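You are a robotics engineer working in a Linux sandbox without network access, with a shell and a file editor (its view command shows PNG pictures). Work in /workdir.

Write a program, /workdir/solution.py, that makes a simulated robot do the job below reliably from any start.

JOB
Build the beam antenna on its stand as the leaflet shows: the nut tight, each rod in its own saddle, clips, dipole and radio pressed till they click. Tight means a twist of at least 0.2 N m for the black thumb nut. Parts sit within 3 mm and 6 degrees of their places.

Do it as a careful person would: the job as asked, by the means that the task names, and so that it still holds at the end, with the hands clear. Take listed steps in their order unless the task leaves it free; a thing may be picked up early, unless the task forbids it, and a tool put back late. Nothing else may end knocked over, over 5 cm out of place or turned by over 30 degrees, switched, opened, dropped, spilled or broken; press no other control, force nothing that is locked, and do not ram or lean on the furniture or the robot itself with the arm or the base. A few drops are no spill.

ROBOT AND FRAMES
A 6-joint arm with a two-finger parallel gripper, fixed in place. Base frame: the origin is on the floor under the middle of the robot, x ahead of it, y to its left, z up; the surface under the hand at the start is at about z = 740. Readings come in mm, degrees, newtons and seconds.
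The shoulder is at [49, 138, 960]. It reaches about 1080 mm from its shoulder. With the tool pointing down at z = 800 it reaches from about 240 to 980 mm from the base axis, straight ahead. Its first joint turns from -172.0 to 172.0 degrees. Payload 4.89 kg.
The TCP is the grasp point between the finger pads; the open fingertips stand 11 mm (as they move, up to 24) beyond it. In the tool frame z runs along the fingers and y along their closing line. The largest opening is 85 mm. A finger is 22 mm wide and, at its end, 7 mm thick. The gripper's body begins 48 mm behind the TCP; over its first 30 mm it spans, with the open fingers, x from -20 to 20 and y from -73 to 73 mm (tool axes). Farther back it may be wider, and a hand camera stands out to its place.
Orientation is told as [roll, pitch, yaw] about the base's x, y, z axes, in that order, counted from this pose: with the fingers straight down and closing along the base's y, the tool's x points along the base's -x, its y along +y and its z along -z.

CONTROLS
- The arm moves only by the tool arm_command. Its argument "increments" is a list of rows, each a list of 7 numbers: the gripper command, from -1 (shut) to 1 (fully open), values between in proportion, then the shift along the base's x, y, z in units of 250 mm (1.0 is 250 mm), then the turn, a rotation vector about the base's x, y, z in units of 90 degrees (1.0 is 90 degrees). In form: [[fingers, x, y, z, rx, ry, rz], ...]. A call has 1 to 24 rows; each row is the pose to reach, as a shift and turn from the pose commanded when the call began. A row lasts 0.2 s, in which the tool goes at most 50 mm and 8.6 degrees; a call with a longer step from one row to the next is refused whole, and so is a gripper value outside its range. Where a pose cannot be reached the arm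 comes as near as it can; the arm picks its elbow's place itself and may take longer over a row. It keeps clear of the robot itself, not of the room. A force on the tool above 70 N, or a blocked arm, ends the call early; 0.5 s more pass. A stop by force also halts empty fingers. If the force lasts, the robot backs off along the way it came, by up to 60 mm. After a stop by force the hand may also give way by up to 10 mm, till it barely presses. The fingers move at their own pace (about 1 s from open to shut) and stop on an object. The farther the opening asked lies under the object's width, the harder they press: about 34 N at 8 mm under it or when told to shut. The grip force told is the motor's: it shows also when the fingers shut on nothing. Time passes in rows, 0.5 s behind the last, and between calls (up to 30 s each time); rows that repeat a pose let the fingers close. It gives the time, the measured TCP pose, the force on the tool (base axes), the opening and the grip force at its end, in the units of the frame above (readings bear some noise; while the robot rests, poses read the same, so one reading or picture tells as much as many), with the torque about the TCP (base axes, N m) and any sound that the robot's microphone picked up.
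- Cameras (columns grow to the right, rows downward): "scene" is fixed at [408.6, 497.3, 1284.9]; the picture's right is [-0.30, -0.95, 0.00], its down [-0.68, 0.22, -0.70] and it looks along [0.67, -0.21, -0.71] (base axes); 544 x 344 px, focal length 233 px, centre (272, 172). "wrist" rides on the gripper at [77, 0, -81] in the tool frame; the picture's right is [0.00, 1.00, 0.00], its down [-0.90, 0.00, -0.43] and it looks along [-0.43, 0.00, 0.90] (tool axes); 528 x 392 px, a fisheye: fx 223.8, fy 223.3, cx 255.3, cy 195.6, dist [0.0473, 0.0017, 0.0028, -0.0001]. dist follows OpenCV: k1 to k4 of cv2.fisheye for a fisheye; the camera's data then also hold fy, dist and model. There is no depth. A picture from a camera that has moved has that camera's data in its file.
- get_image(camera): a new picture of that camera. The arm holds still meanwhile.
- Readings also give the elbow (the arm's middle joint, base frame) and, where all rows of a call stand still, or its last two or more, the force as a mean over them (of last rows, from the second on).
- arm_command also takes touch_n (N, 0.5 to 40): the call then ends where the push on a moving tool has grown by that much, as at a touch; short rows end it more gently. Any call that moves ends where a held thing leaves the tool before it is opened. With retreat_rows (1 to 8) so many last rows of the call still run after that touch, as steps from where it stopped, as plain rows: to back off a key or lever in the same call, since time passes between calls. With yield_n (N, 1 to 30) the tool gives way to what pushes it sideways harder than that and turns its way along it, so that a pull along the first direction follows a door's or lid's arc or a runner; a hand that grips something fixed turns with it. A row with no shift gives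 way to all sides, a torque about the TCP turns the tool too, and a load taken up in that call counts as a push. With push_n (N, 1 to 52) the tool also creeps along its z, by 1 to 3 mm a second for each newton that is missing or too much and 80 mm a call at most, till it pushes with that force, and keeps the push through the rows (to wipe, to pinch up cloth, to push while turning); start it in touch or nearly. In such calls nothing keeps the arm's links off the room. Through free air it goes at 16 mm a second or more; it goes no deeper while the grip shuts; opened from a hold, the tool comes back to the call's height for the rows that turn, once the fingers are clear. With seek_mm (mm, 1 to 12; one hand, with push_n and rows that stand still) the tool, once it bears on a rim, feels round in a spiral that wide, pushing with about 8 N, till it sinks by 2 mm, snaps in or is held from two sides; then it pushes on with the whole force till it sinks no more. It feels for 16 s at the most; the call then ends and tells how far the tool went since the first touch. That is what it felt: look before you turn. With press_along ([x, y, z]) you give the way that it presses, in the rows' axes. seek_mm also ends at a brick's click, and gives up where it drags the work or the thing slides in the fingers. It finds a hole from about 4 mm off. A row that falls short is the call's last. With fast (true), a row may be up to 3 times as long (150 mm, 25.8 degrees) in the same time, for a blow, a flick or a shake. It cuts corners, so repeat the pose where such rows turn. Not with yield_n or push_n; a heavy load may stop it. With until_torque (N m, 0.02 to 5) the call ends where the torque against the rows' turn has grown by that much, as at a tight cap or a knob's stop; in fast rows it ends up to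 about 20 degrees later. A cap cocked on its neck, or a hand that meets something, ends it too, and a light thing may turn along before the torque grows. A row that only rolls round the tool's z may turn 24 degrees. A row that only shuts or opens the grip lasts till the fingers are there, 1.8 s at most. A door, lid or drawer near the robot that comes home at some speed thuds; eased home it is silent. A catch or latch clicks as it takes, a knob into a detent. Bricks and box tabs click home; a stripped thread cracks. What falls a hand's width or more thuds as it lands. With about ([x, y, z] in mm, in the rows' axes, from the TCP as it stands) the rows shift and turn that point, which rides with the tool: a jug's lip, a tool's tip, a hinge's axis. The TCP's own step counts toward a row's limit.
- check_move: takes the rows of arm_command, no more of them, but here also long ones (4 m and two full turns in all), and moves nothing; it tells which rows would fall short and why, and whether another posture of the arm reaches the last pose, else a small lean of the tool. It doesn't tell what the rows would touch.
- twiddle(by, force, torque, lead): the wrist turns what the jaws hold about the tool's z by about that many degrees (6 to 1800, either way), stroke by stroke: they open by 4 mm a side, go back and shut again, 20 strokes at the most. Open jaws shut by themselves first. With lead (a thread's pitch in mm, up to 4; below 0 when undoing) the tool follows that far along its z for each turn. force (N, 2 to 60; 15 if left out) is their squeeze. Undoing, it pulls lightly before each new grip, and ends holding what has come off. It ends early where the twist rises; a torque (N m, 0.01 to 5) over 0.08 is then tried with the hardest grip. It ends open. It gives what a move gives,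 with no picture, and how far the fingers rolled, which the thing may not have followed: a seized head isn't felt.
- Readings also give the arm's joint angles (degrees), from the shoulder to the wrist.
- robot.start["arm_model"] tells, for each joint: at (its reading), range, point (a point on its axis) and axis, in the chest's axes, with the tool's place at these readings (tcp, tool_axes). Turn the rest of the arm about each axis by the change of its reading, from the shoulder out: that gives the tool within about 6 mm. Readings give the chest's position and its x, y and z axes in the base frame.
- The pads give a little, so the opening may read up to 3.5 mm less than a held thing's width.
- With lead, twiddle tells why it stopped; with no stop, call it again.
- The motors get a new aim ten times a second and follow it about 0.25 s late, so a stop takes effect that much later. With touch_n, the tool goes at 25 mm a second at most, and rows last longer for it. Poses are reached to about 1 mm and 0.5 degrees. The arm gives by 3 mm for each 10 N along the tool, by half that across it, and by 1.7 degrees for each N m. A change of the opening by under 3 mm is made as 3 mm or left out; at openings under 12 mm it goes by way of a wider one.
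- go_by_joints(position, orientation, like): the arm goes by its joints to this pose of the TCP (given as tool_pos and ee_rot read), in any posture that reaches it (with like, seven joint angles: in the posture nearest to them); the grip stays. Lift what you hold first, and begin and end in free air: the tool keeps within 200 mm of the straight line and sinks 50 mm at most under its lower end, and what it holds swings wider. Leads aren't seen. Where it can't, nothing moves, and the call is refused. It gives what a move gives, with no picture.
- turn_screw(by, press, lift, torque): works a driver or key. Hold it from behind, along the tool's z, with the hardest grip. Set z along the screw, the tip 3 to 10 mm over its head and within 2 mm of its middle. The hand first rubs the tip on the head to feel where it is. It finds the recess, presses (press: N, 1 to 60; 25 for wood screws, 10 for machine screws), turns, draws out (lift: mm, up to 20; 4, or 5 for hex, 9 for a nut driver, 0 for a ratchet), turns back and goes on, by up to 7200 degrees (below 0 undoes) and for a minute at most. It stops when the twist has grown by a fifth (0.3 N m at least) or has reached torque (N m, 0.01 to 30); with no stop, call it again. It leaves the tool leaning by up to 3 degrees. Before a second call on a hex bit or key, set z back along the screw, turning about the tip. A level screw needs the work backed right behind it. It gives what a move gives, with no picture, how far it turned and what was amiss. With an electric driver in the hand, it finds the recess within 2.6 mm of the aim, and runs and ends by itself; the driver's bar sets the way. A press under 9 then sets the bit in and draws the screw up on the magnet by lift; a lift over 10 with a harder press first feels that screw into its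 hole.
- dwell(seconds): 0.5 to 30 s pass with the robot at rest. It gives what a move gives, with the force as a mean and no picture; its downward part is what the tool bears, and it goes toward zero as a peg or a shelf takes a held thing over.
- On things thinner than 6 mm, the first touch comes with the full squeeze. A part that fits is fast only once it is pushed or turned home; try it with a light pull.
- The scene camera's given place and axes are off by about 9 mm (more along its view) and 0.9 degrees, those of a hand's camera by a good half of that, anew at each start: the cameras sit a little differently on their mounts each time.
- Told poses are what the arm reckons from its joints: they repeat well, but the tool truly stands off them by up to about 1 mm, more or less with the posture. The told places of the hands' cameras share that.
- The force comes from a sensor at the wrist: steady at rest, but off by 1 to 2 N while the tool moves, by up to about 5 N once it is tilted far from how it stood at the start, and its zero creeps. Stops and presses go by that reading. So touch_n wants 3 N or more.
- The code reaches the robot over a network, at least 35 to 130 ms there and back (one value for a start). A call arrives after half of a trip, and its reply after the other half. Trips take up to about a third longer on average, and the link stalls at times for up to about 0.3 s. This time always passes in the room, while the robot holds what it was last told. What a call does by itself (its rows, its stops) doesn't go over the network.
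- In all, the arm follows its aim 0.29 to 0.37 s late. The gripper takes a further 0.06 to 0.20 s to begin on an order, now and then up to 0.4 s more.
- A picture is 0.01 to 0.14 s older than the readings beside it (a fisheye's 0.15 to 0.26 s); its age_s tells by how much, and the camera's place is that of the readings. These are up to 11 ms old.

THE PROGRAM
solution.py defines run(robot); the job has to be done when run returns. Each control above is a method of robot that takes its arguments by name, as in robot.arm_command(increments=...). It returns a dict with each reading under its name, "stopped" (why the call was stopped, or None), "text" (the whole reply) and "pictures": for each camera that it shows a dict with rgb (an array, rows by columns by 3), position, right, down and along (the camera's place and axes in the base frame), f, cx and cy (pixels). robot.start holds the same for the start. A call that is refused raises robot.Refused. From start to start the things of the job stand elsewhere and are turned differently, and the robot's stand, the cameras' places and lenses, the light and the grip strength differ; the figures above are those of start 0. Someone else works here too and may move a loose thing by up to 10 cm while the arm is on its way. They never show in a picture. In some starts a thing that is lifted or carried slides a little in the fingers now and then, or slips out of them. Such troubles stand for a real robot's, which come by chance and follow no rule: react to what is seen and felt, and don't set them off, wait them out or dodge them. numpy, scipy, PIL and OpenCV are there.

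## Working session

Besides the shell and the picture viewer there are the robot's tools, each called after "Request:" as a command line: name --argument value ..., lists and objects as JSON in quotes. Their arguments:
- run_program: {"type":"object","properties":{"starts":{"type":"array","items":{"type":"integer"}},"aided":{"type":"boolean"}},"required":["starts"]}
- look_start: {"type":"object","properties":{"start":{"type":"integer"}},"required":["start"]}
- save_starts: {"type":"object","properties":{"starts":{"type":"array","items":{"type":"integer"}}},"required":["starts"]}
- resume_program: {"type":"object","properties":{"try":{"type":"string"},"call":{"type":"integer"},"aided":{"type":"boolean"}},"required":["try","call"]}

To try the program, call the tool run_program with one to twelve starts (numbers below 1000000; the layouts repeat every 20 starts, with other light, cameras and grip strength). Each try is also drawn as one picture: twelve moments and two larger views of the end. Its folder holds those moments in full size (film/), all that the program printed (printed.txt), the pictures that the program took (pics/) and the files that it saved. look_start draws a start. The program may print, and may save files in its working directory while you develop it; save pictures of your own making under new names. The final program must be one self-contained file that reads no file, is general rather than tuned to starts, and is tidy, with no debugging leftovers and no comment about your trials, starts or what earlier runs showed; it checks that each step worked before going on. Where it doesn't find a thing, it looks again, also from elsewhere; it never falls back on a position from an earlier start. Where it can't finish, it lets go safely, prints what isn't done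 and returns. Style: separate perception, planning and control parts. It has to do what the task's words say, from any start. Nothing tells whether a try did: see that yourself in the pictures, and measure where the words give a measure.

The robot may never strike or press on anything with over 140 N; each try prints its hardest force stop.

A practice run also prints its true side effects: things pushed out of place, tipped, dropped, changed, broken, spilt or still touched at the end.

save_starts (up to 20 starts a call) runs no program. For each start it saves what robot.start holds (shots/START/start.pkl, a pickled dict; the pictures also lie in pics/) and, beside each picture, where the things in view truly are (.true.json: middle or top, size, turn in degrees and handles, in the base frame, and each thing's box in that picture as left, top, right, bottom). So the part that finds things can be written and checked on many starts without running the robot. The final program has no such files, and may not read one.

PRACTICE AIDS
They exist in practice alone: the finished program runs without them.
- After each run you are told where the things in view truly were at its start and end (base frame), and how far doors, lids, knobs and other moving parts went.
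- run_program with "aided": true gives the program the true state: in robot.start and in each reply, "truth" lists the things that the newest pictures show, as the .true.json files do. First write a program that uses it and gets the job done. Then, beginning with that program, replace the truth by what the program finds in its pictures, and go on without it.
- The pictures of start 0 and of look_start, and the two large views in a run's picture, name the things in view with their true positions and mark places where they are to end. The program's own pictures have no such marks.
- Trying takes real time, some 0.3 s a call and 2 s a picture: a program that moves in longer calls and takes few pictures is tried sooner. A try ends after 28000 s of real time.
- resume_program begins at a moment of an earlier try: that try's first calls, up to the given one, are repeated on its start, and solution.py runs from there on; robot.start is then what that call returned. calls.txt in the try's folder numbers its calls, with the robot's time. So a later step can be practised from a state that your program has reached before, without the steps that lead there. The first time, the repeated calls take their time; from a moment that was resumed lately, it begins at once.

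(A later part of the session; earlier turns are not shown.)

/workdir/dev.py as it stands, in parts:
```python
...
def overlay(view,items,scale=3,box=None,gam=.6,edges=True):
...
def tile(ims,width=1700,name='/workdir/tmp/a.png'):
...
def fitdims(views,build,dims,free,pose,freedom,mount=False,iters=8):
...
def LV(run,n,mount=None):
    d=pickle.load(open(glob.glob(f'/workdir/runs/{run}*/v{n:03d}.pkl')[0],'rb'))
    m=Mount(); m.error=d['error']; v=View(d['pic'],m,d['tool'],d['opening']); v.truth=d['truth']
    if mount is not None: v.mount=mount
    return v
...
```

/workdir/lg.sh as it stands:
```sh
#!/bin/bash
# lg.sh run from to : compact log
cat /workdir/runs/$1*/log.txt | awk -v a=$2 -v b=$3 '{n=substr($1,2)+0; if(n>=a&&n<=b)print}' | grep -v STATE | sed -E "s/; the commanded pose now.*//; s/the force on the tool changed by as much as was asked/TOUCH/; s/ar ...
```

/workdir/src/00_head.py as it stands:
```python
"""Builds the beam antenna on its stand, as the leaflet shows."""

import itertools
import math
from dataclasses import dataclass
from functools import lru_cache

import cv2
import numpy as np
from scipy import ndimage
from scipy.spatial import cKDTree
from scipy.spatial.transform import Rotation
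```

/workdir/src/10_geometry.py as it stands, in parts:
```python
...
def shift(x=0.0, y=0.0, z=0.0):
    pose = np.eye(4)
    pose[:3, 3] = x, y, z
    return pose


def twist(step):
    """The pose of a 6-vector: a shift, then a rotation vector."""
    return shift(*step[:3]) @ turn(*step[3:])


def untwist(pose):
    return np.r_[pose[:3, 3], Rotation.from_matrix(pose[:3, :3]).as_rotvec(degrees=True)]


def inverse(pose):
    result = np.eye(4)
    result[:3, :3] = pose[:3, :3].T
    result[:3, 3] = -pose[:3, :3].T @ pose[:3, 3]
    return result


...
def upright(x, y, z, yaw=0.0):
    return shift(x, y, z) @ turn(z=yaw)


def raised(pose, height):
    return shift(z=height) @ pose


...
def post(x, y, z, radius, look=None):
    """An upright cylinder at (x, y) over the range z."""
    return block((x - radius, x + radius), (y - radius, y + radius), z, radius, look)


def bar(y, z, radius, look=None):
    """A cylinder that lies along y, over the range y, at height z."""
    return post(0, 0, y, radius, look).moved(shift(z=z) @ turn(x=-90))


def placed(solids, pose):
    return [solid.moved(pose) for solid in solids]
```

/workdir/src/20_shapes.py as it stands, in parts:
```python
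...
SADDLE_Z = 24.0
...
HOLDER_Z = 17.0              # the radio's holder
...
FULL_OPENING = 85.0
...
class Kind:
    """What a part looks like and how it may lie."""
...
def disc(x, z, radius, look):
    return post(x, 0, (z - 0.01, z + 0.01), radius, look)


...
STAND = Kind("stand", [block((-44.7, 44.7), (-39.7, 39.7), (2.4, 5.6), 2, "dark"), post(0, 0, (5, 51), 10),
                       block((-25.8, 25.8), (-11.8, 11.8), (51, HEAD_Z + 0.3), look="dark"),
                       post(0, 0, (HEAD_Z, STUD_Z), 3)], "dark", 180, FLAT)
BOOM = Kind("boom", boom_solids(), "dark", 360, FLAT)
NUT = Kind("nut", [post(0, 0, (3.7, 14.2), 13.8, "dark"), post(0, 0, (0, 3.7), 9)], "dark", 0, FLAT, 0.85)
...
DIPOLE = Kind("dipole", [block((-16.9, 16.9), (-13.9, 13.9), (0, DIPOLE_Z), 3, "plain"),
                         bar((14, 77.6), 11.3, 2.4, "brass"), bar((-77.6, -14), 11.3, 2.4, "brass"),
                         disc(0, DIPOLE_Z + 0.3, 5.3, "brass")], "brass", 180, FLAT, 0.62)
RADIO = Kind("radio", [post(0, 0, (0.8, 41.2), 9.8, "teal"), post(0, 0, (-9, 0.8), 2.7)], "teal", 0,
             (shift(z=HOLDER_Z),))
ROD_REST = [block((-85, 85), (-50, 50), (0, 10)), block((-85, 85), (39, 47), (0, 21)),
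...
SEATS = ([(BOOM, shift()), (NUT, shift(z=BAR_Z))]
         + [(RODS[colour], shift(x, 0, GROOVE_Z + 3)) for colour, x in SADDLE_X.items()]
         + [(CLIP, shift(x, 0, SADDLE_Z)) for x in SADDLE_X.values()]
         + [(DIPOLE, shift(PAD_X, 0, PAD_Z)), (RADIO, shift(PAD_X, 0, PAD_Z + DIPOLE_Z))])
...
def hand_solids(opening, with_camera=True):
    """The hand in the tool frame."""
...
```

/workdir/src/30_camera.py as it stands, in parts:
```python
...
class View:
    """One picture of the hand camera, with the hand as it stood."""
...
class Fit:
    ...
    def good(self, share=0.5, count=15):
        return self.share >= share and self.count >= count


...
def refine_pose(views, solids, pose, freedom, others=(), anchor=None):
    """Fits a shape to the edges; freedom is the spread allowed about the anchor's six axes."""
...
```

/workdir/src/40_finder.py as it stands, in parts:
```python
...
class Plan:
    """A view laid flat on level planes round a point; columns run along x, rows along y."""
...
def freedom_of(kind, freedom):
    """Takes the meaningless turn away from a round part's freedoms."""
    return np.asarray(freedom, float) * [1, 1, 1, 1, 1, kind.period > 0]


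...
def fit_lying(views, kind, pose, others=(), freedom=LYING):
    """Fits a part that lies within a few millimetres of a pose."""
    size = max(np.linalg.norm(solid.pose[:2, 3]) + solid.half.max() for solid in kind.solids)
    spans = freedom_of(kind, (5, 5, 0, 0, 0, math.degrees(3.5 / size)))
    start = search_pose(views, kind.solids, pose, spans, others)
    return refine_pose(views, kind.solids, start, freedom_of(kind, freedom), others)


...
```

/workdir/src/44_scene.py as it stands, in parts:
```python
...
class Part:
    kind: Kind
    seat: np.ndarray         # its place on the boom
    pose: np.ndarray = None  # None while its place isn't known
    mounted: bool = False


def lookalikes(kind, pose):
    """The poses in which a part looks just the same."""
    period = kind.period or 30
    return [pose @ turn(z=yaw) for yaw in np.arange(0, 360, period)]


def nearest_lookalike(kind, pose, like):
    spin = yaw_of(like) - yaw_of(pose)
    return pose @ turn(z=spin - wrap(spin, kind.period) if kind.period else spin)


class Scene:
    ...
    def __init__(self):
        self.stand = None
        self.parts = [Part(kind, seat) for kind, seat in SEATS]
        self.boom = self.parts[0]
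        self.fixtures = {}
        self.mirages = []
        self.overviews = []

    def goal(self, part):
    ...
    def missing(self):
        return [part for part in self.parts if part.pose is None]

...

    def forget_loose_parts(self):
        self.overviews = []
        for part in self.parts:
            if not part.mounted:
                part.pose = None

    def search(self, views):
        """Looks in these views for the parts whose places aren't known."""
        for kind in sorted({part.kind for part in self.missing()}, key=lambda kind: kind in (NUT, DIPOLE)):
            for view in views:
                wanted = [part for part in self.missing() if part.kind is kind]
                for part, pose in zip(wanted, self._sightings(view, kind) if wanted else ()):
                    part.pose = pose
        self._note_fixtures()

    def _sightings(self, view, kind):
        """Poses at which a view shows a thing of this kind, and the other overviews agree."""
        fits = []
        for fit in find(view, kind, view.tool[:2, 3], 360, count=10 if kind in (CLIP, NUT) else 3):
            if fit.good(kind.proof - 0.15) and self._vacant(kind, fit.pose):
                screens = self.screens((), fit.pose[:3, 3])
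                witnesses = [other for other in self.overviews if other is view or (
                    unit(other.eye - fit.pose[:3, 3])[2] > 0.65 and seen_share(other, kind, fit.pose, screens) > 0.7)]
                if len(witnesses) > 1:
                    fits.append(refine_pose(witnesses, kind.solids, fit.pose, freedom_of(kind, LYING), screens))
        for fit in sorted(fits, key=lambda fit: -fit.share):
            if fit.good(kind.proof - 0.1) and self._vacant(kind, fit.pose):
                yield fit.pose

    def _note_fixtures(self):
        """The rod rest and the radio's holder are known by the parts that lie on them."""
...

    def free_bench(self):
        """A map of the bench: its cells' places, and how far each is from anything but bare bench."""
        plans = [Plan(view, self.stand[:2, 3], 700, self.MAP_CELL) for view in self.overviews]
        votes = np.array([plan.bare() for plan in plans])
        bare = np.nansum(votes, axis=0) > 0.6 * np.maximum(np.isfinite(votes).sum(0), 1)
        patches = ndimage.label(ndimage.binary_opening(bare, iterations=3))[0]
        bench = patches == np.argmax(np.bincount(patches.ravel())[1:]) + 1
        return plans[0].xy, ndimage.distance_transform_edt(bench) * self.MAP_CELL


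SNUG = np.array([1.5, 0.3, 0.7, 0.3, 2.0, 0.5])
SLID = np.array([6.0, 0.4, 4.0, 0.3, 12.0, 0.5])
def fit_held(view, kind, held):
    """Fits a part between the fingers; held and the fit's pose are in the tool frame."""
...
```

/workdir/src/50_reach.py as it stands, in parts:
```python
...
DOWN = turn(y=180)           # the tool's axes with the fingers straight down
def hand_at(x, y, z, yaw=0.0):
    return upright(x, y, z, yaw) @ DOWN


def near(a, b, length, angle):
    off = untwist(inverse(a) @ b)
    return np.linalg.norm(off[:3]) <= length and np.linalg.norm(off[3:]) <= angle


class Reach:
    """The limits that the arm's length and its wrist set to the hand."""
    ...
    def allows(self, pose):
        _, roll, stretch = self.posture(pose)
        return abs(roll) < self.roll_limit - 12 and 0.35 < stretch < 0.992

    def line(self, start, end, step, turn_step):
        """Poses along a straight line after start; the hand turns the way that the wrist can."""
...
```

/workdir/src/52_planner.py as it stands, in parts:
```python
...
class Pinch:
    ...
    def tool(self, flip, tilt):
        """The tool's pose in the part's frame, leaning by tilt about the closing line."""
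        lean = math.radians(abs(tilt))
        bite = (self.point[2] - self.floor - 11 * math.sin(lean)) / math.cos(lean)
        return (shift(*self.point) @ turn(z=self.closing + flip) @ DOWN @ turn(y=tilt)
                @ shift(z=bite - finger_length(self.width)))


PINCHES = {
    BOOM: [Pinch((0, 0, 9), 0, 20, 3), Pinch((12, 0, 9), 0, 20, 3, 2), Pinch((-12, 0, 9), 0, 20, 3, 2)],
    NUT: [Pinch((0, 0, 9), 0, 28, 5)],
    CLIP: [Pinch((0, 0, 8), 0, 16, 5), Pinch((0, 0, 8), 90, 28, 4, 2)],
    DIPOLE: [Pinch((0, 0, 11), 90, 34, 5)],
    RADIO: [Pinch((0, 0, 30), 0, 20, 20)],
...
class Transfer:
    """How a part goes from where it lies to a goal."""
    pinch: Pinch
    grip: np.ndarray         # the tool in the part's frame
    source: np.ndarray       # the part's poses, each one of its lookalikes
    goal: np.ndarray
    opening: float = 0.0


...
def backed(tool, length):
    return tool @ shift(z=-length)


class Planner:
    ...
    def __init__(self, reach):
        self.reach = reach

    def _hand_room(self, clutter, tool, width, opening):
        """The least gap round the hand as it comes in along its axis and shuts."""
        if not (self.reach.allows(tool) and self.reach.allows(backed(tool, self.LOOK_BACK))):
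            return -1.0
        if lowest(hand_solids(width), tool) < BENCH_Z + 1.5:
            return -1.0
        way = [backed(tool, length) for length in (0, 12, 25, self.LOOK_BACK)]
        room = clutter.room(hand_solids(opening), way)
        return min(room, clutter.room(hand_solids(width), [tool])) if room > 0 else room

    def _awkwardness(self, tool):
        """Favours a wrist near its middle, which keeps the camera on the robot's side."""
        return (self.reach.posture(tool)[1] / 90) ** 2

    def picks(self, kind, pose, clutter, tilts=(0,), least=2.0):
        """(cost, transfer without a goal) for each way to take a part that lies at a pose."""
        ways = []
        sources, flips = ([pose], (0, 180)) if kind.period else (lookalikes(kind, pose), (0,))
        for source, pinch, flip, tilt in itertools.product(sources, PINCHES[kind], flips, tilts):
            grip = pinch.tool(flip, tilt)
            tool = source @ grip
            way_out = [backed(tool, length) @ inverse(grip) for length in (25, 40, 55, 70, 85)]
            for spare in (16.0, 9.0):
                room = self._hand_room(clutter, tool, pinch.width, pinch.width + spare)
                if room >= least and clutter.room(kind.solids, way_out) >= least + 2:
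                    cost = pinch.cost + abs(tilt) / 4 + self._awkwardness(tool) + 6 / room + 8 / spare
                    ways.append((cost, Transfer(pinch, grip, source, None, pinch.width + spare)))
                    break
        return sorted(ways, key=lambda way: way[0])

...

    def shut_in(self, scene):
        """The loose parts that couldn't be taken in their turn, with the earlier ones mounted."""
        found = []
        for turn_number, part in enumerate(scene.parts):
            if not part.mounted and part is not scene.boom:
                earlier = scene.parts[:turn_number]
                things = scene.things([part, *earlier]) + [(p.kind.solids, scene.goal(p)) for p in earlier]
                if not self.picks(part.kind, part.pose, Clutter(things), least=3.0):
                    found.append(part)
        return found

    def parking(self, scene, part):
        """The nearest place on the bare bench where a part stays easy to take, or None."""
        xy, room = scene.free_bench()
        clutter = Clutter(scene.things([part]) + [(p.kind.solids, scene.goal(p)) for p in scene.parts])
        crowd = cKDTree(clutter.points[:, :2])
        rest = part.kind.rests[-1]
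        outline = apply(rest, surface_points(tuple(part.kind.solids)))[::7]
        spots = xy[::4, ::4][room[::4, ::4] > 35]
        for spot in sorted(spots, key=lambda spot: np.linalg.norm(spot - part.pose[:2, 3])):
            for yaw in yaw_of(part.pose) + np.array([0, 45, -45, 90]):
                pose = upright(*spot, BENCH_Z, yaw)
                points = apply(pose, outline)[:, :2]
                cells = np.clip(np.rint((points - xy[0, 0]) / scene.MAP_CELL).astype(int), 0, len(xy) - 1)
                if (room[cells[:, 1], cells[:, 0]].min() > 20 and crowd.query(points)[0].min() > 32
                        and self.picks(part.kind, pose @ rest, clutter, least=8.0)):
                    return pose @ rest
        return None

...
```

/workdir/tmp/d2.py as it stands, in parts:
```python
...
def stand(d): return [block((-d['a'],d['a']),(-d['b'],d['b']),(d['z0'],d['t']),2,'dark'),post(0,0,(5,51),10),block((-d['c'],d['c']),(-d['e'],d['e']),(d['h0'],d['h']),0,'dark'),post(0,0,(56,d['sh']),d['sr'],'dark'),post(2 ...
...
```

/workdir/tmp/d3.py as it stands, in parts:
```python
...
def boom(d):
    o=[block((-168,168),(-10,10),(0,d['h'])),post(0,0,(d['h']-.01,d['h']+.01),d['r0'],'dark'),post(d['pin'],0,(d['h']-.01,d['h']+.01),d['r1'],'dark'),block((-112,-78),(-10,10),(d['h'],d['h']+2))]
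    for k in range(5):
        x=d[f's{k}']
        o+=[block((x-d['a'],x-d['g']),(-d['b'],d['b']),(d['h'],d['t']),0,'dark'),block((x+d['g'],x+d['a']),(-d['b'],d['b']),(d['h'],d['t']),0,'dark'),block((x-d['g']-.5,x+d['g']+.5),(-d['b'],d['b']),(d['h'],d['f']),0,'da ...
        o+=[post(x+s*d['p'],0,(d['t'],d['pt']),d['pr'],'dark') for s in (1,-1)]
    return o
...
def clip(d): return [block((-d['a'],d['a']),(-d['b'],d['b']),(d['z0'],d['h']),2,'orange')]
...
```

```bash
cd /workdir && ./lg.sh 012_start0 60 131 330 | grep -v "\] 7 \[" | cut -c1-330 | awk 'NR<22 || NR>34'
```

```text
[60 v15] 1 [669.9 389.7 872. 89.9 0.6] F [0. 0.9 0.8] T [-0.11 0.01 0. ] w 43.7 t 128.4
[61 v15] 14 [590.8 401.6 819.1 30.2 0.28] F [0.2 0.7 0.7] T [-0.08 0.03 0.01] w 43.7 t 131.9
[62 v16] look [591.04 401.6 819.25 30.21 0.24]
[62 v16] refit nut [591.44 401.2 740.14 30. 0. ] was [590.94 401.14 740.15 30. 0. ]
[63 v16] 4 [590.9 401.7 797. 30.2 0.14] F [0.1 0.1 0.8] T [-0.02 0.02 0. ] w 43.7 t 133.7
[64 v16] 8 {touch_n: 5.0} [591.6 401.1 768.6 30.2 0.28] F [1.2 0.3 0.2] T [-0.04 0.17 0.01] w 43.7 t 136.0
[65 v16] 1 [591.6 401.1 768.8 30.2 0.28] F [0.9 0.4 0.8] T [-0.07 0.13 0.01] w 27.6 t 137.5
[66 v16] 5 {touch_n: 12} [591.5 401.1 784.4 30.2 0.22] F [-0.3 0.9 -0.2] T [-0.11 -0.04 -0.01] w 27.6 t 139.1
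[67 v16] 18 [670.1 389.7 858.8 -52.3 0.14] F [0.1 0.8 0.8] T [-0.12 0.02 0. ] w 27.6 t 143.5
[68 v17] look [670.36 389.72 858.66 -52.3 0.13]
[68 v17] held [0.3 -0.15 -0.04 -0.02 -0.88 0. ] 0.98 51
[68 v17] boom [0.27 -0.17 0.02 -0. 0. 0.04] 0.97 168
[69 v17] 4 [670.4 389.5 849.4 -52.3 0.7] F [0.4 -0.3 0.9] T [0.05 0.05 0. ] w 27.6 t 145.3
[70 v17] 7 {touch_n: 4} [670.5 389.3 843.9 -52.3 0.7] F [0.1 1. 0.7] T [-0.14 -0.07 0. ] w 27.6 t 147.1 stopped in row 6: TOUCH
[70 v17] gap 5.16 off [0.04 -0.28]
[71 v17] 4 {push_n: 4.0} [670.5 389.3 843.9 -52.3 0.7] F [-0.2 1. 3.5] T [-0.16 -0.01 0.01] w 27.6 t 148.6
[71 v17] gap 5.16 off [0.04 -0.28]
[71 v17] gap 5.16 off [0.04 -0.28]
[72 v17] 4 {until_torque: 0.08} [669.8 389.6 843.3 -128.2 0.54] F [-2.7 1.6 3.1] T [-0.14 0.07 0.04] w 27.6 t 150.1
[74 v17] 4 {until_torque: 0.08} [669.9 389.1 842.3 -128.3 0.82] F [-2.2 1. -0.5] T [-0.04 0.13 0.02] w 28.1 t 155.3
[76 v17] 4 {until_torque: 0.08} [669.5 389.2 842.6 -128.6 0.6] F [-3.6 -2. 0.6] T [-0.11 0.16 0.03] w 26.0 t 160.2
[104 v17] 4 {until_torque: 0.08} [669.5 388.9 840.1 -127.9 0.61] F [-7. -4.7 1.9] T [-0.1 0.31 0.04] w 28.1 t 229.8
[106 v17] 4 {until_torque: 0.08} [670. 389.5 839.9 -128.4 0.63] F [-6.1 -4.1 2.1] T [-0.16 0.27 0.02] w 26.0 t 234.6
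[108 v17] 4 {until_torque: 0.08} [670.4 390. 839.5 -128.3 0.76] F [-5.6 0.4 1.1] T [-0.1 0.2 0.03] w 27.3 t 239.2
[110 v17] 4 {until_torque: 0.08} [670. 389.3 839.6 -128.2 0.73] F [-6.4 -1.4 1.2] T [-0.17 0.13 0.04] w 28.1 t 244.8
[112 v17] 4 {until_torque: 0.08} [670.1 389.6 839.1 -128.5 0.61] F [-5.8 -1. 1.4] T [-0.19 0.23 0.03] w 26.0 t 250.4
[114 v17] 4 {until_torque: 0.08} [670.3 390.5 839.1 -128.2 0.54] F [-3.5 -2.1 0.8] T [0.03 0.11 0.02] w 26.8 t 255.0
[116 v17] 4 {until_torque: 0.08} [669.4 389.2 839.2 -128. 0.63] F [-6.6 -4.3 1.1] T [-0.18 0.2 0.02] w 28.1 t 259.2
[118 v17] 4 {until_torque: 0.08} [670.2 389.8 839. -128.2 0.61] F [-6. -1.4 2. ] T [-0.05 0.24 0.02] w 26.0 t 264.8
[120 v17] 4 {until_torque: 0.08} [670.6 390.3 838.8 -128.1 0.36] F [-3.8 -0.6 1.5] T [-0.21 0.17 0.03] w 26.8 t 269.6
[122 v17] 4 {until_torque: 0.08} [669.5 389. 838. -128.1 0.81] F [-6.8 -4.6 2. ] T [-0.13 0.31 0.03] w 28.1 t 275.2
[124 v17] 4 {until_torque: 0.08} [670.7 390.4 838.2 -128.3 0.6] F [-5.6 -1. 1.9] T [-0.11 0.21 0.02] w 26.0 t 280.4
[126 v17] 4 {until_torque: 0.08} [670.3 390.1 838.9 -128.3 0.8] F [-5.3 -0.3 0.2] T [-0.14 0.2 0.03] w 27.3 t 285.7
[128 v17] 4 {until_torque: 0.08} [670.5 390.4 838.9 -128.3 0.76] F [-4.1 1. 0. ] T [-0.03 0.16 0.02] w 26.0 t 290.1
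[130 v17] 4 {until_torque: 0.08} [670.6 389.2 838.8 -53.4 0.81] F [0.1 0.4 -0.1] T [-0.05 0.12 -0.03] w 27.3 t 294.2 stopped in row 2: the torque grew by the amount asked; the commanded pose is now the measured one
[131 v17] 1 [670.6 389.2 838.9 -53.4 0.81] F [0.8 0.7 -0.4] T [-0.09 0.11 0. ] w 33.5 t 295.4
```

```bash
cd /workdir && cp -r src tmp/src_012 && cat > tmp/s.py <<'E'
exec(open('dev.py').read())
def build(d): return [post(0,0,(d['b1'],d['z1']),d['r'],'teal'),post(0,0,(d['b0'],d['b1']),d['r']+.1,'dark'),post(0,0,(d['z0'],d['b0']),d['r'],'teal'),disc(0,d['zt'],d['rd'],'dark'),post(0,0,(-9,0.8),2.7)]
ims=[]
for run,n,m in (('012_start0',52,53),('012_start9',54,55)):
    v=LV(run,n); w=LV(run,m)
    t=[t for t in v.truth if 'radio' in t['name']][0]
    pose=fit_lying([v],RADIO,shift(*t['centre'][:2],757)).pose
    grip_tool={'012_start0':hand_at(922.4,114.2,801.5,-.3),'012_start9':hand_at(918.9,90.7,801.,-.1)}[run]
    M=grip_tool@inverse(w.tool); w.told=M@w.told; w.covers=placed(w.covers,M); w.tool=grip_tool
    for x in (v,w):
        d=dict(z0=1.5,b0=6.5,b1=8.5,z1=39.5,zt=42.2,r=9.7,rd=4.8)
        p=refine_pose([x],build(d),pose,(3,3,.01,0,0,0)).pose
        d,p=fitdims([x],build,d,['z0','b0','z1','r','rd'],p,(3,3,.01,0,0,0))
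ims=[]
for run,n in (('012_start0',50),('012_start9',52)):
    v=LV(run,n); held=inverse(PINCHES[DIPOLE][0].tool(0,0))
    ims.append(overlay(v,[(DIPOLE.solids,v.tool@held)],3,(190,40,330,380)))
    f=fit_held(v,DIPOLE,held); print(untwist(inverse(held)@f.pose),f.share)
    ims.append(overlay(v,[(DIPOLE.solids,v.tool@f.pose)],3,(190,40,330,380)))
tile(ims)
E
OMP_NUM_THREADS=1 python3 tmp/s.py
```

```text
pose [923.5  114.44 756.96  -0.     0.     0.  ] mount [  3.98   1.51 -10.63  -0.15   0.16   0.25]  bias 0.03 mad 0.13 104 114
   z0=-0.68(0.60) b0=2.98(0.59) z1=39.41(0.39) r=9.66(0.24) rd=4.84(0.25)
pose [923.99 113.96 756.96  -0.     0.     0.  ] mount [  3.98   1.51 -10.63  -0.15   0.16   0.25]  bias 0.07 mad 0.12 50 65
   z0=1.53(0.70) b0=6.54(0.66) z1=38.95(0.45) r=10.43(0.35) rd=4.90(0.20)
pose [920.22  90.95 756.95  -0.     0.     0.  ] mount [ 1.39  3.78 -4.17 -0.05  0.19  0.16]  bias -0.03 mad 0.09 102 116
   z0=-0.58(0.60) b0=2.31(0.57) z1=39.27(0.38) r=9.68(0.23) rd=4.74(0.24)
pose [920.46  91.05 756.95   0.     0.     0.  ] mount [ 1.39  3.78 -4.17 -0.05  0.19  0.16]  bias 0.02 mad 0.11 65 85
   z0=-0.34(0.44) b0=4.80(0.43) z1=39.44(0.31) r=9.62(0.24) rd=4.88(0.18)
[ 0.19 -0.11 -0.51 -1.57  0.03  0.31] 0.8571074445112893
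[-0.25  0.17  0.01 -1.65  0.02 -0.07] 0.868473164151176
```

View /workdir/tmp/a.png

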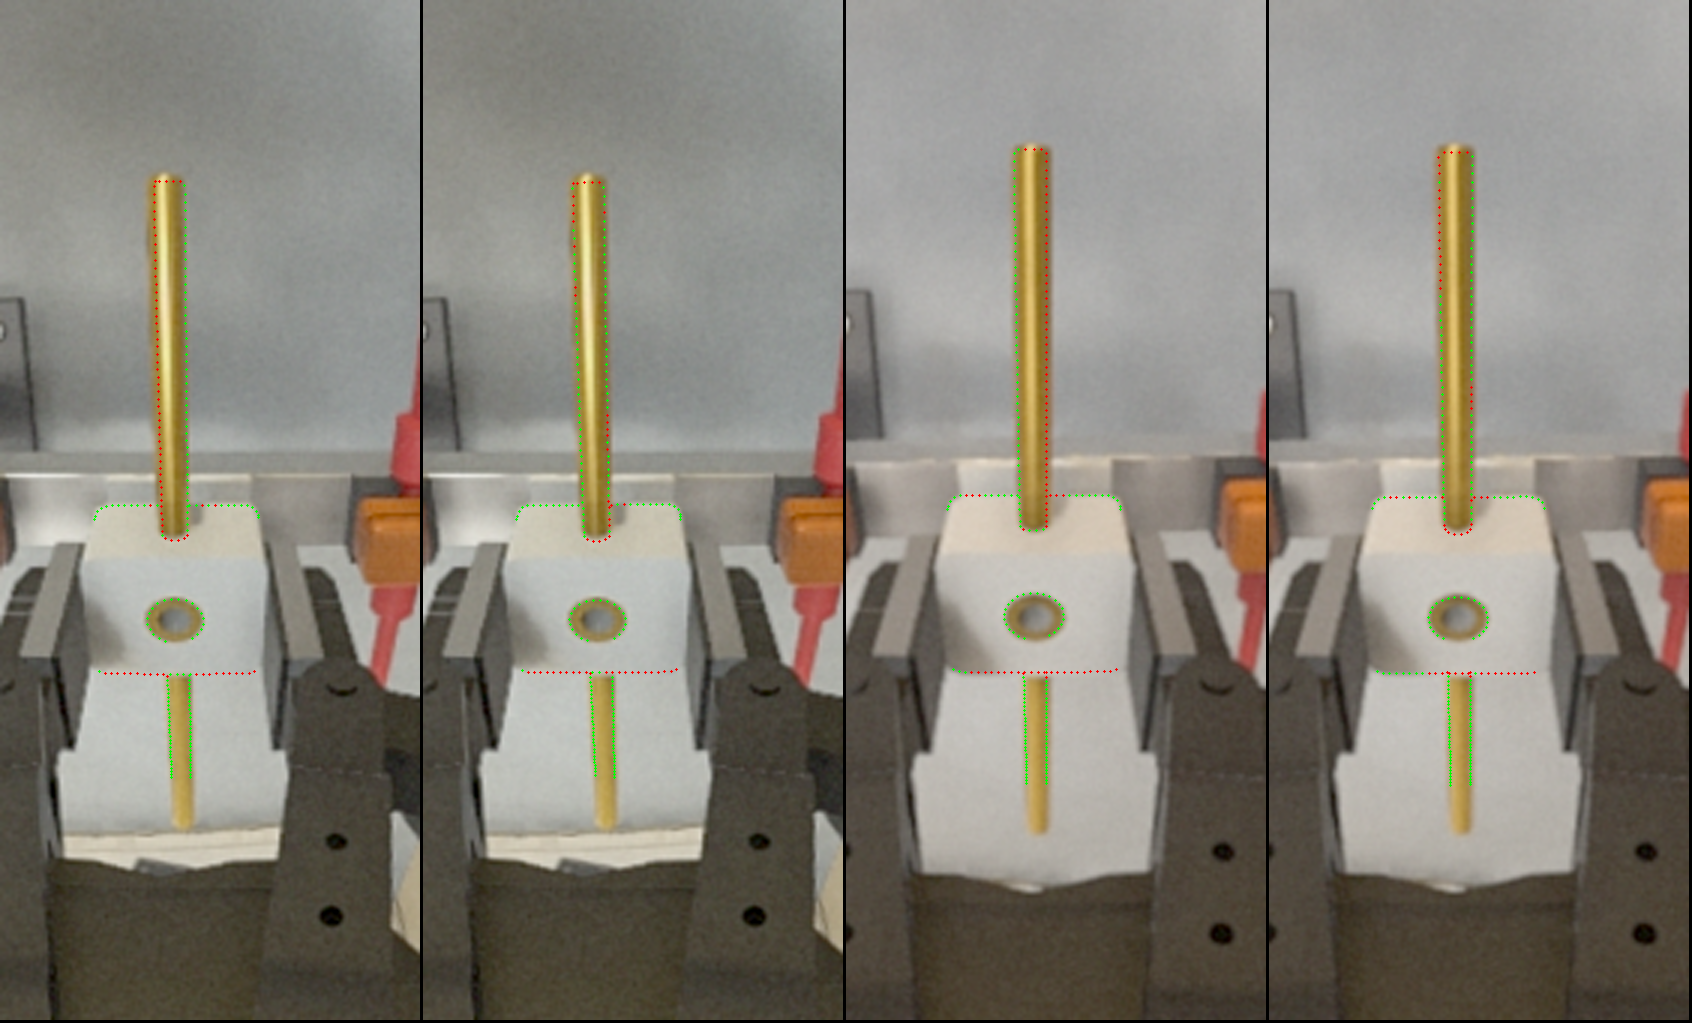

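```bash
cd /workdir && python3 - <<'E'
import re
def sub(f,a,b,c=1):
    s=open(f).read(); assert a in s,(f,a); open(f,'w').write(s.replace(a,b,c))
f='src/20_shapes.py'
sub(f,'''bar((14, 77.6), 11.3, 2.4, "brass"), bar((-77.6, -14), 11.3, 2.4, "brass"),''','''bar((14, 77.6), 11.3, 2.6, "brass"), bar((-77.6, -14), 11.3, 2.6, "brass"),''')
sub(f,'''RADIO = Kind("radio", [post(0, 0, (0.8, 41.2), 9.8, "teal"), post(0, 0, (-9, 0.8), 2.7)], "teal", 0,
             (shift(z=HOLDER_Z),))''','''RADIO = Kind("radio", [post(0, 0, (6.8, 39.3), 9.7, "teal"), post(0, 0, (4.8, 6.8), 9.8, "dark"),
                       post(0, 0, (0, 4.8), 9.7, "teal"), post(0, 0, (39.3, 42), 7.5),
                       disc(0, 42.2, 4.85, "dark"), post(0, 0, (-9, 0), 2.7)], "teal", 0, (shift(z=HOLDER_Z),), 0.72)''')
sub(f,"shift(x, 0, SADDLE_Z)) for","shift(x, 0, SADDLE_Z - 1)) for")
sub(f,"GROOVE_Z + 3)) for","GROOVE_Z + 2.7)) for")
f='src/44_scene.py'
s=open(f).read()
s=re.sub(r'def nearest_lookalike.*?\n\n\nclass','class',s,flags=re.S)
open(f,'w').write(s)
sub(f,'''    mounted: bool = False
''','''    mounted: bool = False    # it sits on its seat,
    fast: bool = False       # and is pressed or screwed home
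''')
sub(f,'''        self.mirages = []
        self.overviews = []
''','''        self.mirages = []        # (kind, pose) of things that were seen, but weren't there
        self.lost_at = []        # where parts were last known to be
        self.bench = None
''')
sub(f,'''    def forget_loose_parts(self):
        self.overviews = []
        for part in self.parts:
            if not part.mounted:
                part.pose = None

    def search(self, views):
        """Looks in these views for the parts whose places aren't known."""
        for kind in sorted({part.kind for part in self.missing()}, key=lambda kind: kind in (NUT, DIPOLE)):
            for view in views:
                wanted = [part for part in self.missing() if part.kind is kind]
                for part, pose in zip(wanted, self._sightings(view, kind) if wanted else ()):
                    part.pose = pose
        self._note_fixtures()

    def _sightings(self, view, kind):
        """Poses at which a view shows a thing of this kind, and the other overviews agree."""''','''    def lose(self, part, last_pose):
        self.lost_at = [last_pose[:2, 3]]
        part.pose, part.mounted, part.fast = None, False, False

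    def search(self, views, overviews):
        """Looks in these views for the parts whose places aren't known."""
        kinds = dict.fromkeys(part.kind for part in self.missing())
        for kind in sorted(kinds, key=lambda kind: kind in (NUT, DIPOLE)):
            for view in views:
                wanted = [part for part in self.missing() if part.kind is kind]
                for part, pose in zip(wanted, self._sightings(view, kind, overviews) if wanted else ()):
                    part.pose = pose
        self._note_fixtures()

    def _sightings(self, view, kind, overviews):
        """Poses at which a view shows a thing of this kind, and the other overviews agree."""''')
sub(f,"for other in self.overviews if other is view","for other in overviews if other is view")
sub(f,'''    def free_bench(self):
        """A map of the bench: its cells' places, and how far each is from anything but bare bench."""
        plans = [Plan(view, self.stand[:2, 3], 700, self.MAP_CELL) for view in self.overviews]''','''    def seated(self, views, part):
        """Whether the views show a part on its seat."""
        goal = self.goal(part)
        fit = refine_pose(views, part.kind.solids, part.pose, freedom_of(part.kind, SEATED),
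                          self.screens([part], goal[:3, 3], 250))
        return fit.good() and np.linalg.norm((fit.pose - goal)[:2, 3]) < 2.5

    def refit_boom(self, views):
        """The boom has some play on the stand: notes how it is turned."""
        screens = self.screens([self.boom], self.boom.pose[:3, 3], 250)
        fit = refine_pose(views, BOOM.solids, self.boom.pose, (0.5, 0.5, 0.1, 0, 0, 2), screens)
        if fit.good():
            self.boom.pose = fit.pose

    def sighted_goal(self, view, part, goal, held):
        """A goal as a view from right above it shows it, which takes out the arm's own errors."""
        screens = placed(part.kind.solids, view.tool @ held)
        if part is self.boom:
            solids, base = STAND.solids, self.stand
        else:
            solids, base = BOOM.solids, self.boom.pose
            screens += self.screens([part, self.boom], goal[:3, 3], 250)
        fit = refine_pose([view], solids, base, (1, 1, 0.3, 0, 0, 0.3), screens)
        return fit.pose @ inverse(base) @ goal if fit.good() else goal

    def map_bench(self, overviews):
        """Maps the bench: its cells' places, and how far each is from anything but bare bench."""
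        plans = [Plan(view, self.stand[:2, 3], 700, self.MAP_CELL) for view in overviews]''')
sub(f,"        return plans[0].xy, ndimage","        self.bench = plans[0].xy, ndimage")
sub(f,"SNUG = np.array([1.5, 0.3, 0.7, 0.3, 2.0, 0.5])","SEATED = np.array([1.5, 1.5, 0.5, 0.0, 0.0, 2.0])\nSNUG = np.array([1.5, 0.3, 0.5, 0.2, 0.3, 0.5])")

f='src/52_planner.py'
sub(f,'''    opening: float = 0.0
''','''    opening: float           # the fingers' opening as they come in
    back: float              # the hand comes in along its axis from so far back
''')
sub(f,'''        self.reach = reach

''','''        self.reach = reach
        self.shunned = []    # the tool's poses at which a grip has failed

''')
sub(f,'''    def _hand_room(self''','''    def hand_room(self''')
s=open(f).read()
a=s.index("    def picks("); b=s.index("    def shut_in(")
s=s[:a]+'''    def _way_out(self, clutter, kind, tool, grip, opening):
        """How far the hand must draw back with a part till the way up is clear; None if it never is."""
        solids = hand_solids(opening) + placed(kind.solids, inverse(grip))
        for back in (self.LOOK_BACK, 80.0, 110.0, 140.0):
            door = backed(tool, back)
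            way = [backed(tool, length) for length in np.arange(25, back, 15)]
            if not self.reach.allows(door) or clutter.room(solids, way) < 3:
                return None
            if clutter.room(solids, [raised(door, height) for height in range(0, 100, 15)]) >= 5:
                return back
        return None

    def picks(self, kind, pose, clutter, tilts=(0,), least=2.0):
        """(cost, transfer without a goal) for each way to take a part that lies at a pose."""
        ways = []
        sources, flips = ([pose], (0, 180)) if kind.period else (lookalikes(kind, pose), (0,))
        for source, pinch, flip, tilt in itertools.product(sources, PINCHES[kind], flips, tilts):
            grip = pinch.tool(flip, tilt)
            tool = source @ grip
            for spare in (16.0, 9.0):
                opening = pinch.width + spare
                room = self.hand_room(clutter, tool, pinch.width, opening)
                back = room >= least and self._way_out(clutter, kind, tool, grip, opening)
                if back:
                    cost = (pinch.cost + abs(tilt) / 4 + self.awkwardness(tool) + 6 / room + 8 / spare
                            + 10 * sum(near(tool, old, 6, 10) for old in self.shunned))
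                    ways.append((cost, Transfer(pinch, grip, source, None, opening, back)))
                    break
        return sorted(ways, key=lambda way: way[0])

    def transfer(self, part, goals, clutter, tilts=(0,)):
        """The best way to bring a part to one of the goals, or None."""
        best, best_cost = None, math.inf
        for cost, way in self.picks(part.kind, part.pose, clutter, tilts):
            for goal in goals if cost < best_cost else ():
                tool = goal @ way.grip
                room = self.hand_room(clutter, tool, way.pinch.width, way.pinch.width + self.LET_GO)
                total = cost + self.awkwardness(tool) + 6 / max(room, 1e-3)
                if room >= 0.5 and total < best_cost:
                    best, best_cost = replace(way, goal=goal), total
        return best

'''+s[b:]
s=s.replace("_awkwardness","awkwardness").replace("xy, room = scene.free_bench()","xy, room = scene.bench")
open(f,'w').write(s)
sub('src/00_head.py',"import dataclass","import dataclass, replace")
E
cat > src/60_arm.py <<'E'
# ----------------------------------------------------------------------------
# Control: moving the arm.
# ----------------------------------------------------------------------------

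class Setback(Exception):
    """A step didn't go as planned; it may be tried again."""


def tool_pose(reply):
    pose = shift(*reply["tool_pos"])
    pose[:3, :3] = Rotation.from_euler("xyz", reply["ee_rot"], degrees=True).as_matrix()
    return pose @ DOWN


class Arm:
    """The robot's controls in terms of poses."""

    ROWS = 20
    GIVE = 0.3               # mm that the arm gives for each newton along the tool

    def __init__(self, robot, mount):
        self.robot, self.mount = robot, mount
        self.reach = Reach(robot.start)
        self.asked_opening = FULL_OPENING
        self.clicks = 0
        self._note(robot.start)
        self.aim = self.pose     # the pose that the motors were last given

    def _note(self, reply):
        self.pose, self.opening = tool_pose(reply), reply["width"]
        self.force = np.array(reply["contact_force"], float)
        self.stop = reply.get("stopped") or ""
        heard = [line for line in reply.get("text", "").splitlines() if line.startswith("heard")]
        self.clicks += any("snap" in line or "click" in line for line in heard)

    def _call(self, control, **arguments):
        try:
            reply = control(**arguments)
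        except self.robot.Refused as refusal:
            self.aim = self.pose
            raise Setback(f"a move was refused ({refusal})") from refusal
        self._note(reply)
        if not self.stop and "out of reach" in reply["text"]:
            self.stop = "out of reach"

    def _row(self, pose, opening):
        rotation = untwist(pose @ inverse(self.aim))[3:]
        fingers = float(np.clip(2 * opening / FULL_OPENING - 1, -1, 1))
        return [fingers, *((pose - self.aim)[:3, 3] / 250).tolist(), *(rotation / 90).tolist()]

    def follow(self, poses, openings=None, **options):
        """Runs through poses, a row each; tells whether nothing stopped the arm."""
        steps = list(zip(poses, openings or [self.asked_opening] * len(poses)))
        for first in range(0, len(steps), self.ROWS):
            batch = steps[first:first + self.ROWS]
            self._call(self.robot.arm_command, increments=[self._row(*step) for step in batch], **options)
            self.aim, self.asked_opening = batch[-1]
            if self.stop:
                self.aim = self.pose
                return False
        return True

    def travel(self, *corners, pace=36.0):
        """Goes through free air by straight legs."""
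        poses = []
        for start, end in zip((self.aim, *corners), corners):
            poses += self.reach.line(start, end, pace, 7.0)
        arrived = self.follow(poses + poses[-1:] * 2) and near(self.pose, self.aim, 4.0, 2.0)
        trust = 0.3 if near(self.pose, self.aim, 1.2, 0.8) else 1.0
        self.aim = self.aim @ twist(trust * untwist(inverse(self.aim) @ self.pose))
        if not arrived:
            raise Setback(self.stop or "the arm didn't get where it was sent")

    def feel(self, target, force=5.0, pace=4.0):
        """Goes slowly towards a pose; tells whether it touched something on the way."""
        return not self.follow(self.reach.line(self.aim, target, pace, 3.0), touch_n=force)

    def set_opening(self, opening):
        self.follow([self.aim], [opening])

    def press(self, force, rows=6, **options):
        """Pushes straight down with a force."""
        if self.follow([self.aim] * rows, push_n=force, press_along=[0.0, 0.0, -1.0], **options):
            self.aim = raised(self.aim, (self.pose - self.aim)[2, 3] - self.GIVE * self.force[2])

    def rolling(self, angle, sink=0.0):
        """Rows that roll the tool about its own axis, as it sinks along it."""
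        count = math.ceil(abs(angle) / 20)
        return [self.aim @ upright(0, 0, sink * k / count, angle * k / count) for k in range(1, count + 1)]

    def twiddle(self, **options):
        self._call(self.robot.twiddle, **options)
        self.aim, self.asked_opening = self.pose, self.opening

    def look(self):
        picture = self.robot.get_image(camera="wrist")["pictures"]["wrist"]
        return View(picture, self.mount, self.pose, self.opening)


E
grep -n "twiddle" runs/012_start0/log.txt | cut -c1-700; grep -n "out of reach" runs/012_start9/log.txt | cut -c1-500;  grep -h "seek_mm" runs/012_start0/log.txt | cut -c100-600; python3 -c "
import pickle;d=pickle.load(open('shots/0/start.pkl','rb'));print(d.keys());print(d['text'][:300], d['stopped'])"
```

```text
172:[133 v17 28s]     twiddle 0 {'by': 76.0, 'lead': 1.0, 'torque': 0.35} [670.4  388.7  839.   -70.1    0.51] F [ 1.   0.5 -0.2] T [-0.04  0.16 -0.01] w 40.0 t 309.1 fingers rolled: 9.0 strokes: 2 stopped: the twist at the wrist rose to the torque asked for
516:[343 v55 43s]     arm_com 5  [769.9  534.7  893.1   30.41   4.1 ] F [ 0.  -0.4 -0.9] T [ 0.05  0.04 -0.01] w 19.6 t 653.6 out of reach, approached as far as the arm can: row 2 (row 2: joint 3 at its end (1 is at the shoulder); short by 4.0 mm and 4.0 degrees)
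 0.9 2.5] T [-0.09 -0.01  0.03] w 20.0 t 694.8 the tool went since the first touch: [-5.9, 0.2, -7.6] stopped in row 6: it sank and bears again, or is held from two sides; the commanded pose is now the measured one
dict_keys(['stopped', 'text', 'time', 'tool_pos', 'ee_rot', 'contact_force', 'torque', 'width', 'gripper_force', 'joint angles', 'elbow', 'chest position', 'chest axes', 'pictures', 'arm_model'])
time: 0.0
tool_pos: [572.7, 176.4, 1094.1]
ee_rot: [0.0, 0.0, 0.0]
contact_force: [0.0, 0.0, 0.0]
torque: [0.0, 0.0, 0.0]
width: 85.3
gripper_force: 0.1
joint angles: [4.7, 4.9, 0.0, 92.0, 97.0, 90.0, 4.7]
elbow: [96.0, 10.0, 1383.1]
chest position: [-0.0, -0.0, 960.1]
chest axes: [[1.0, 0.0, 0.0],  None
```

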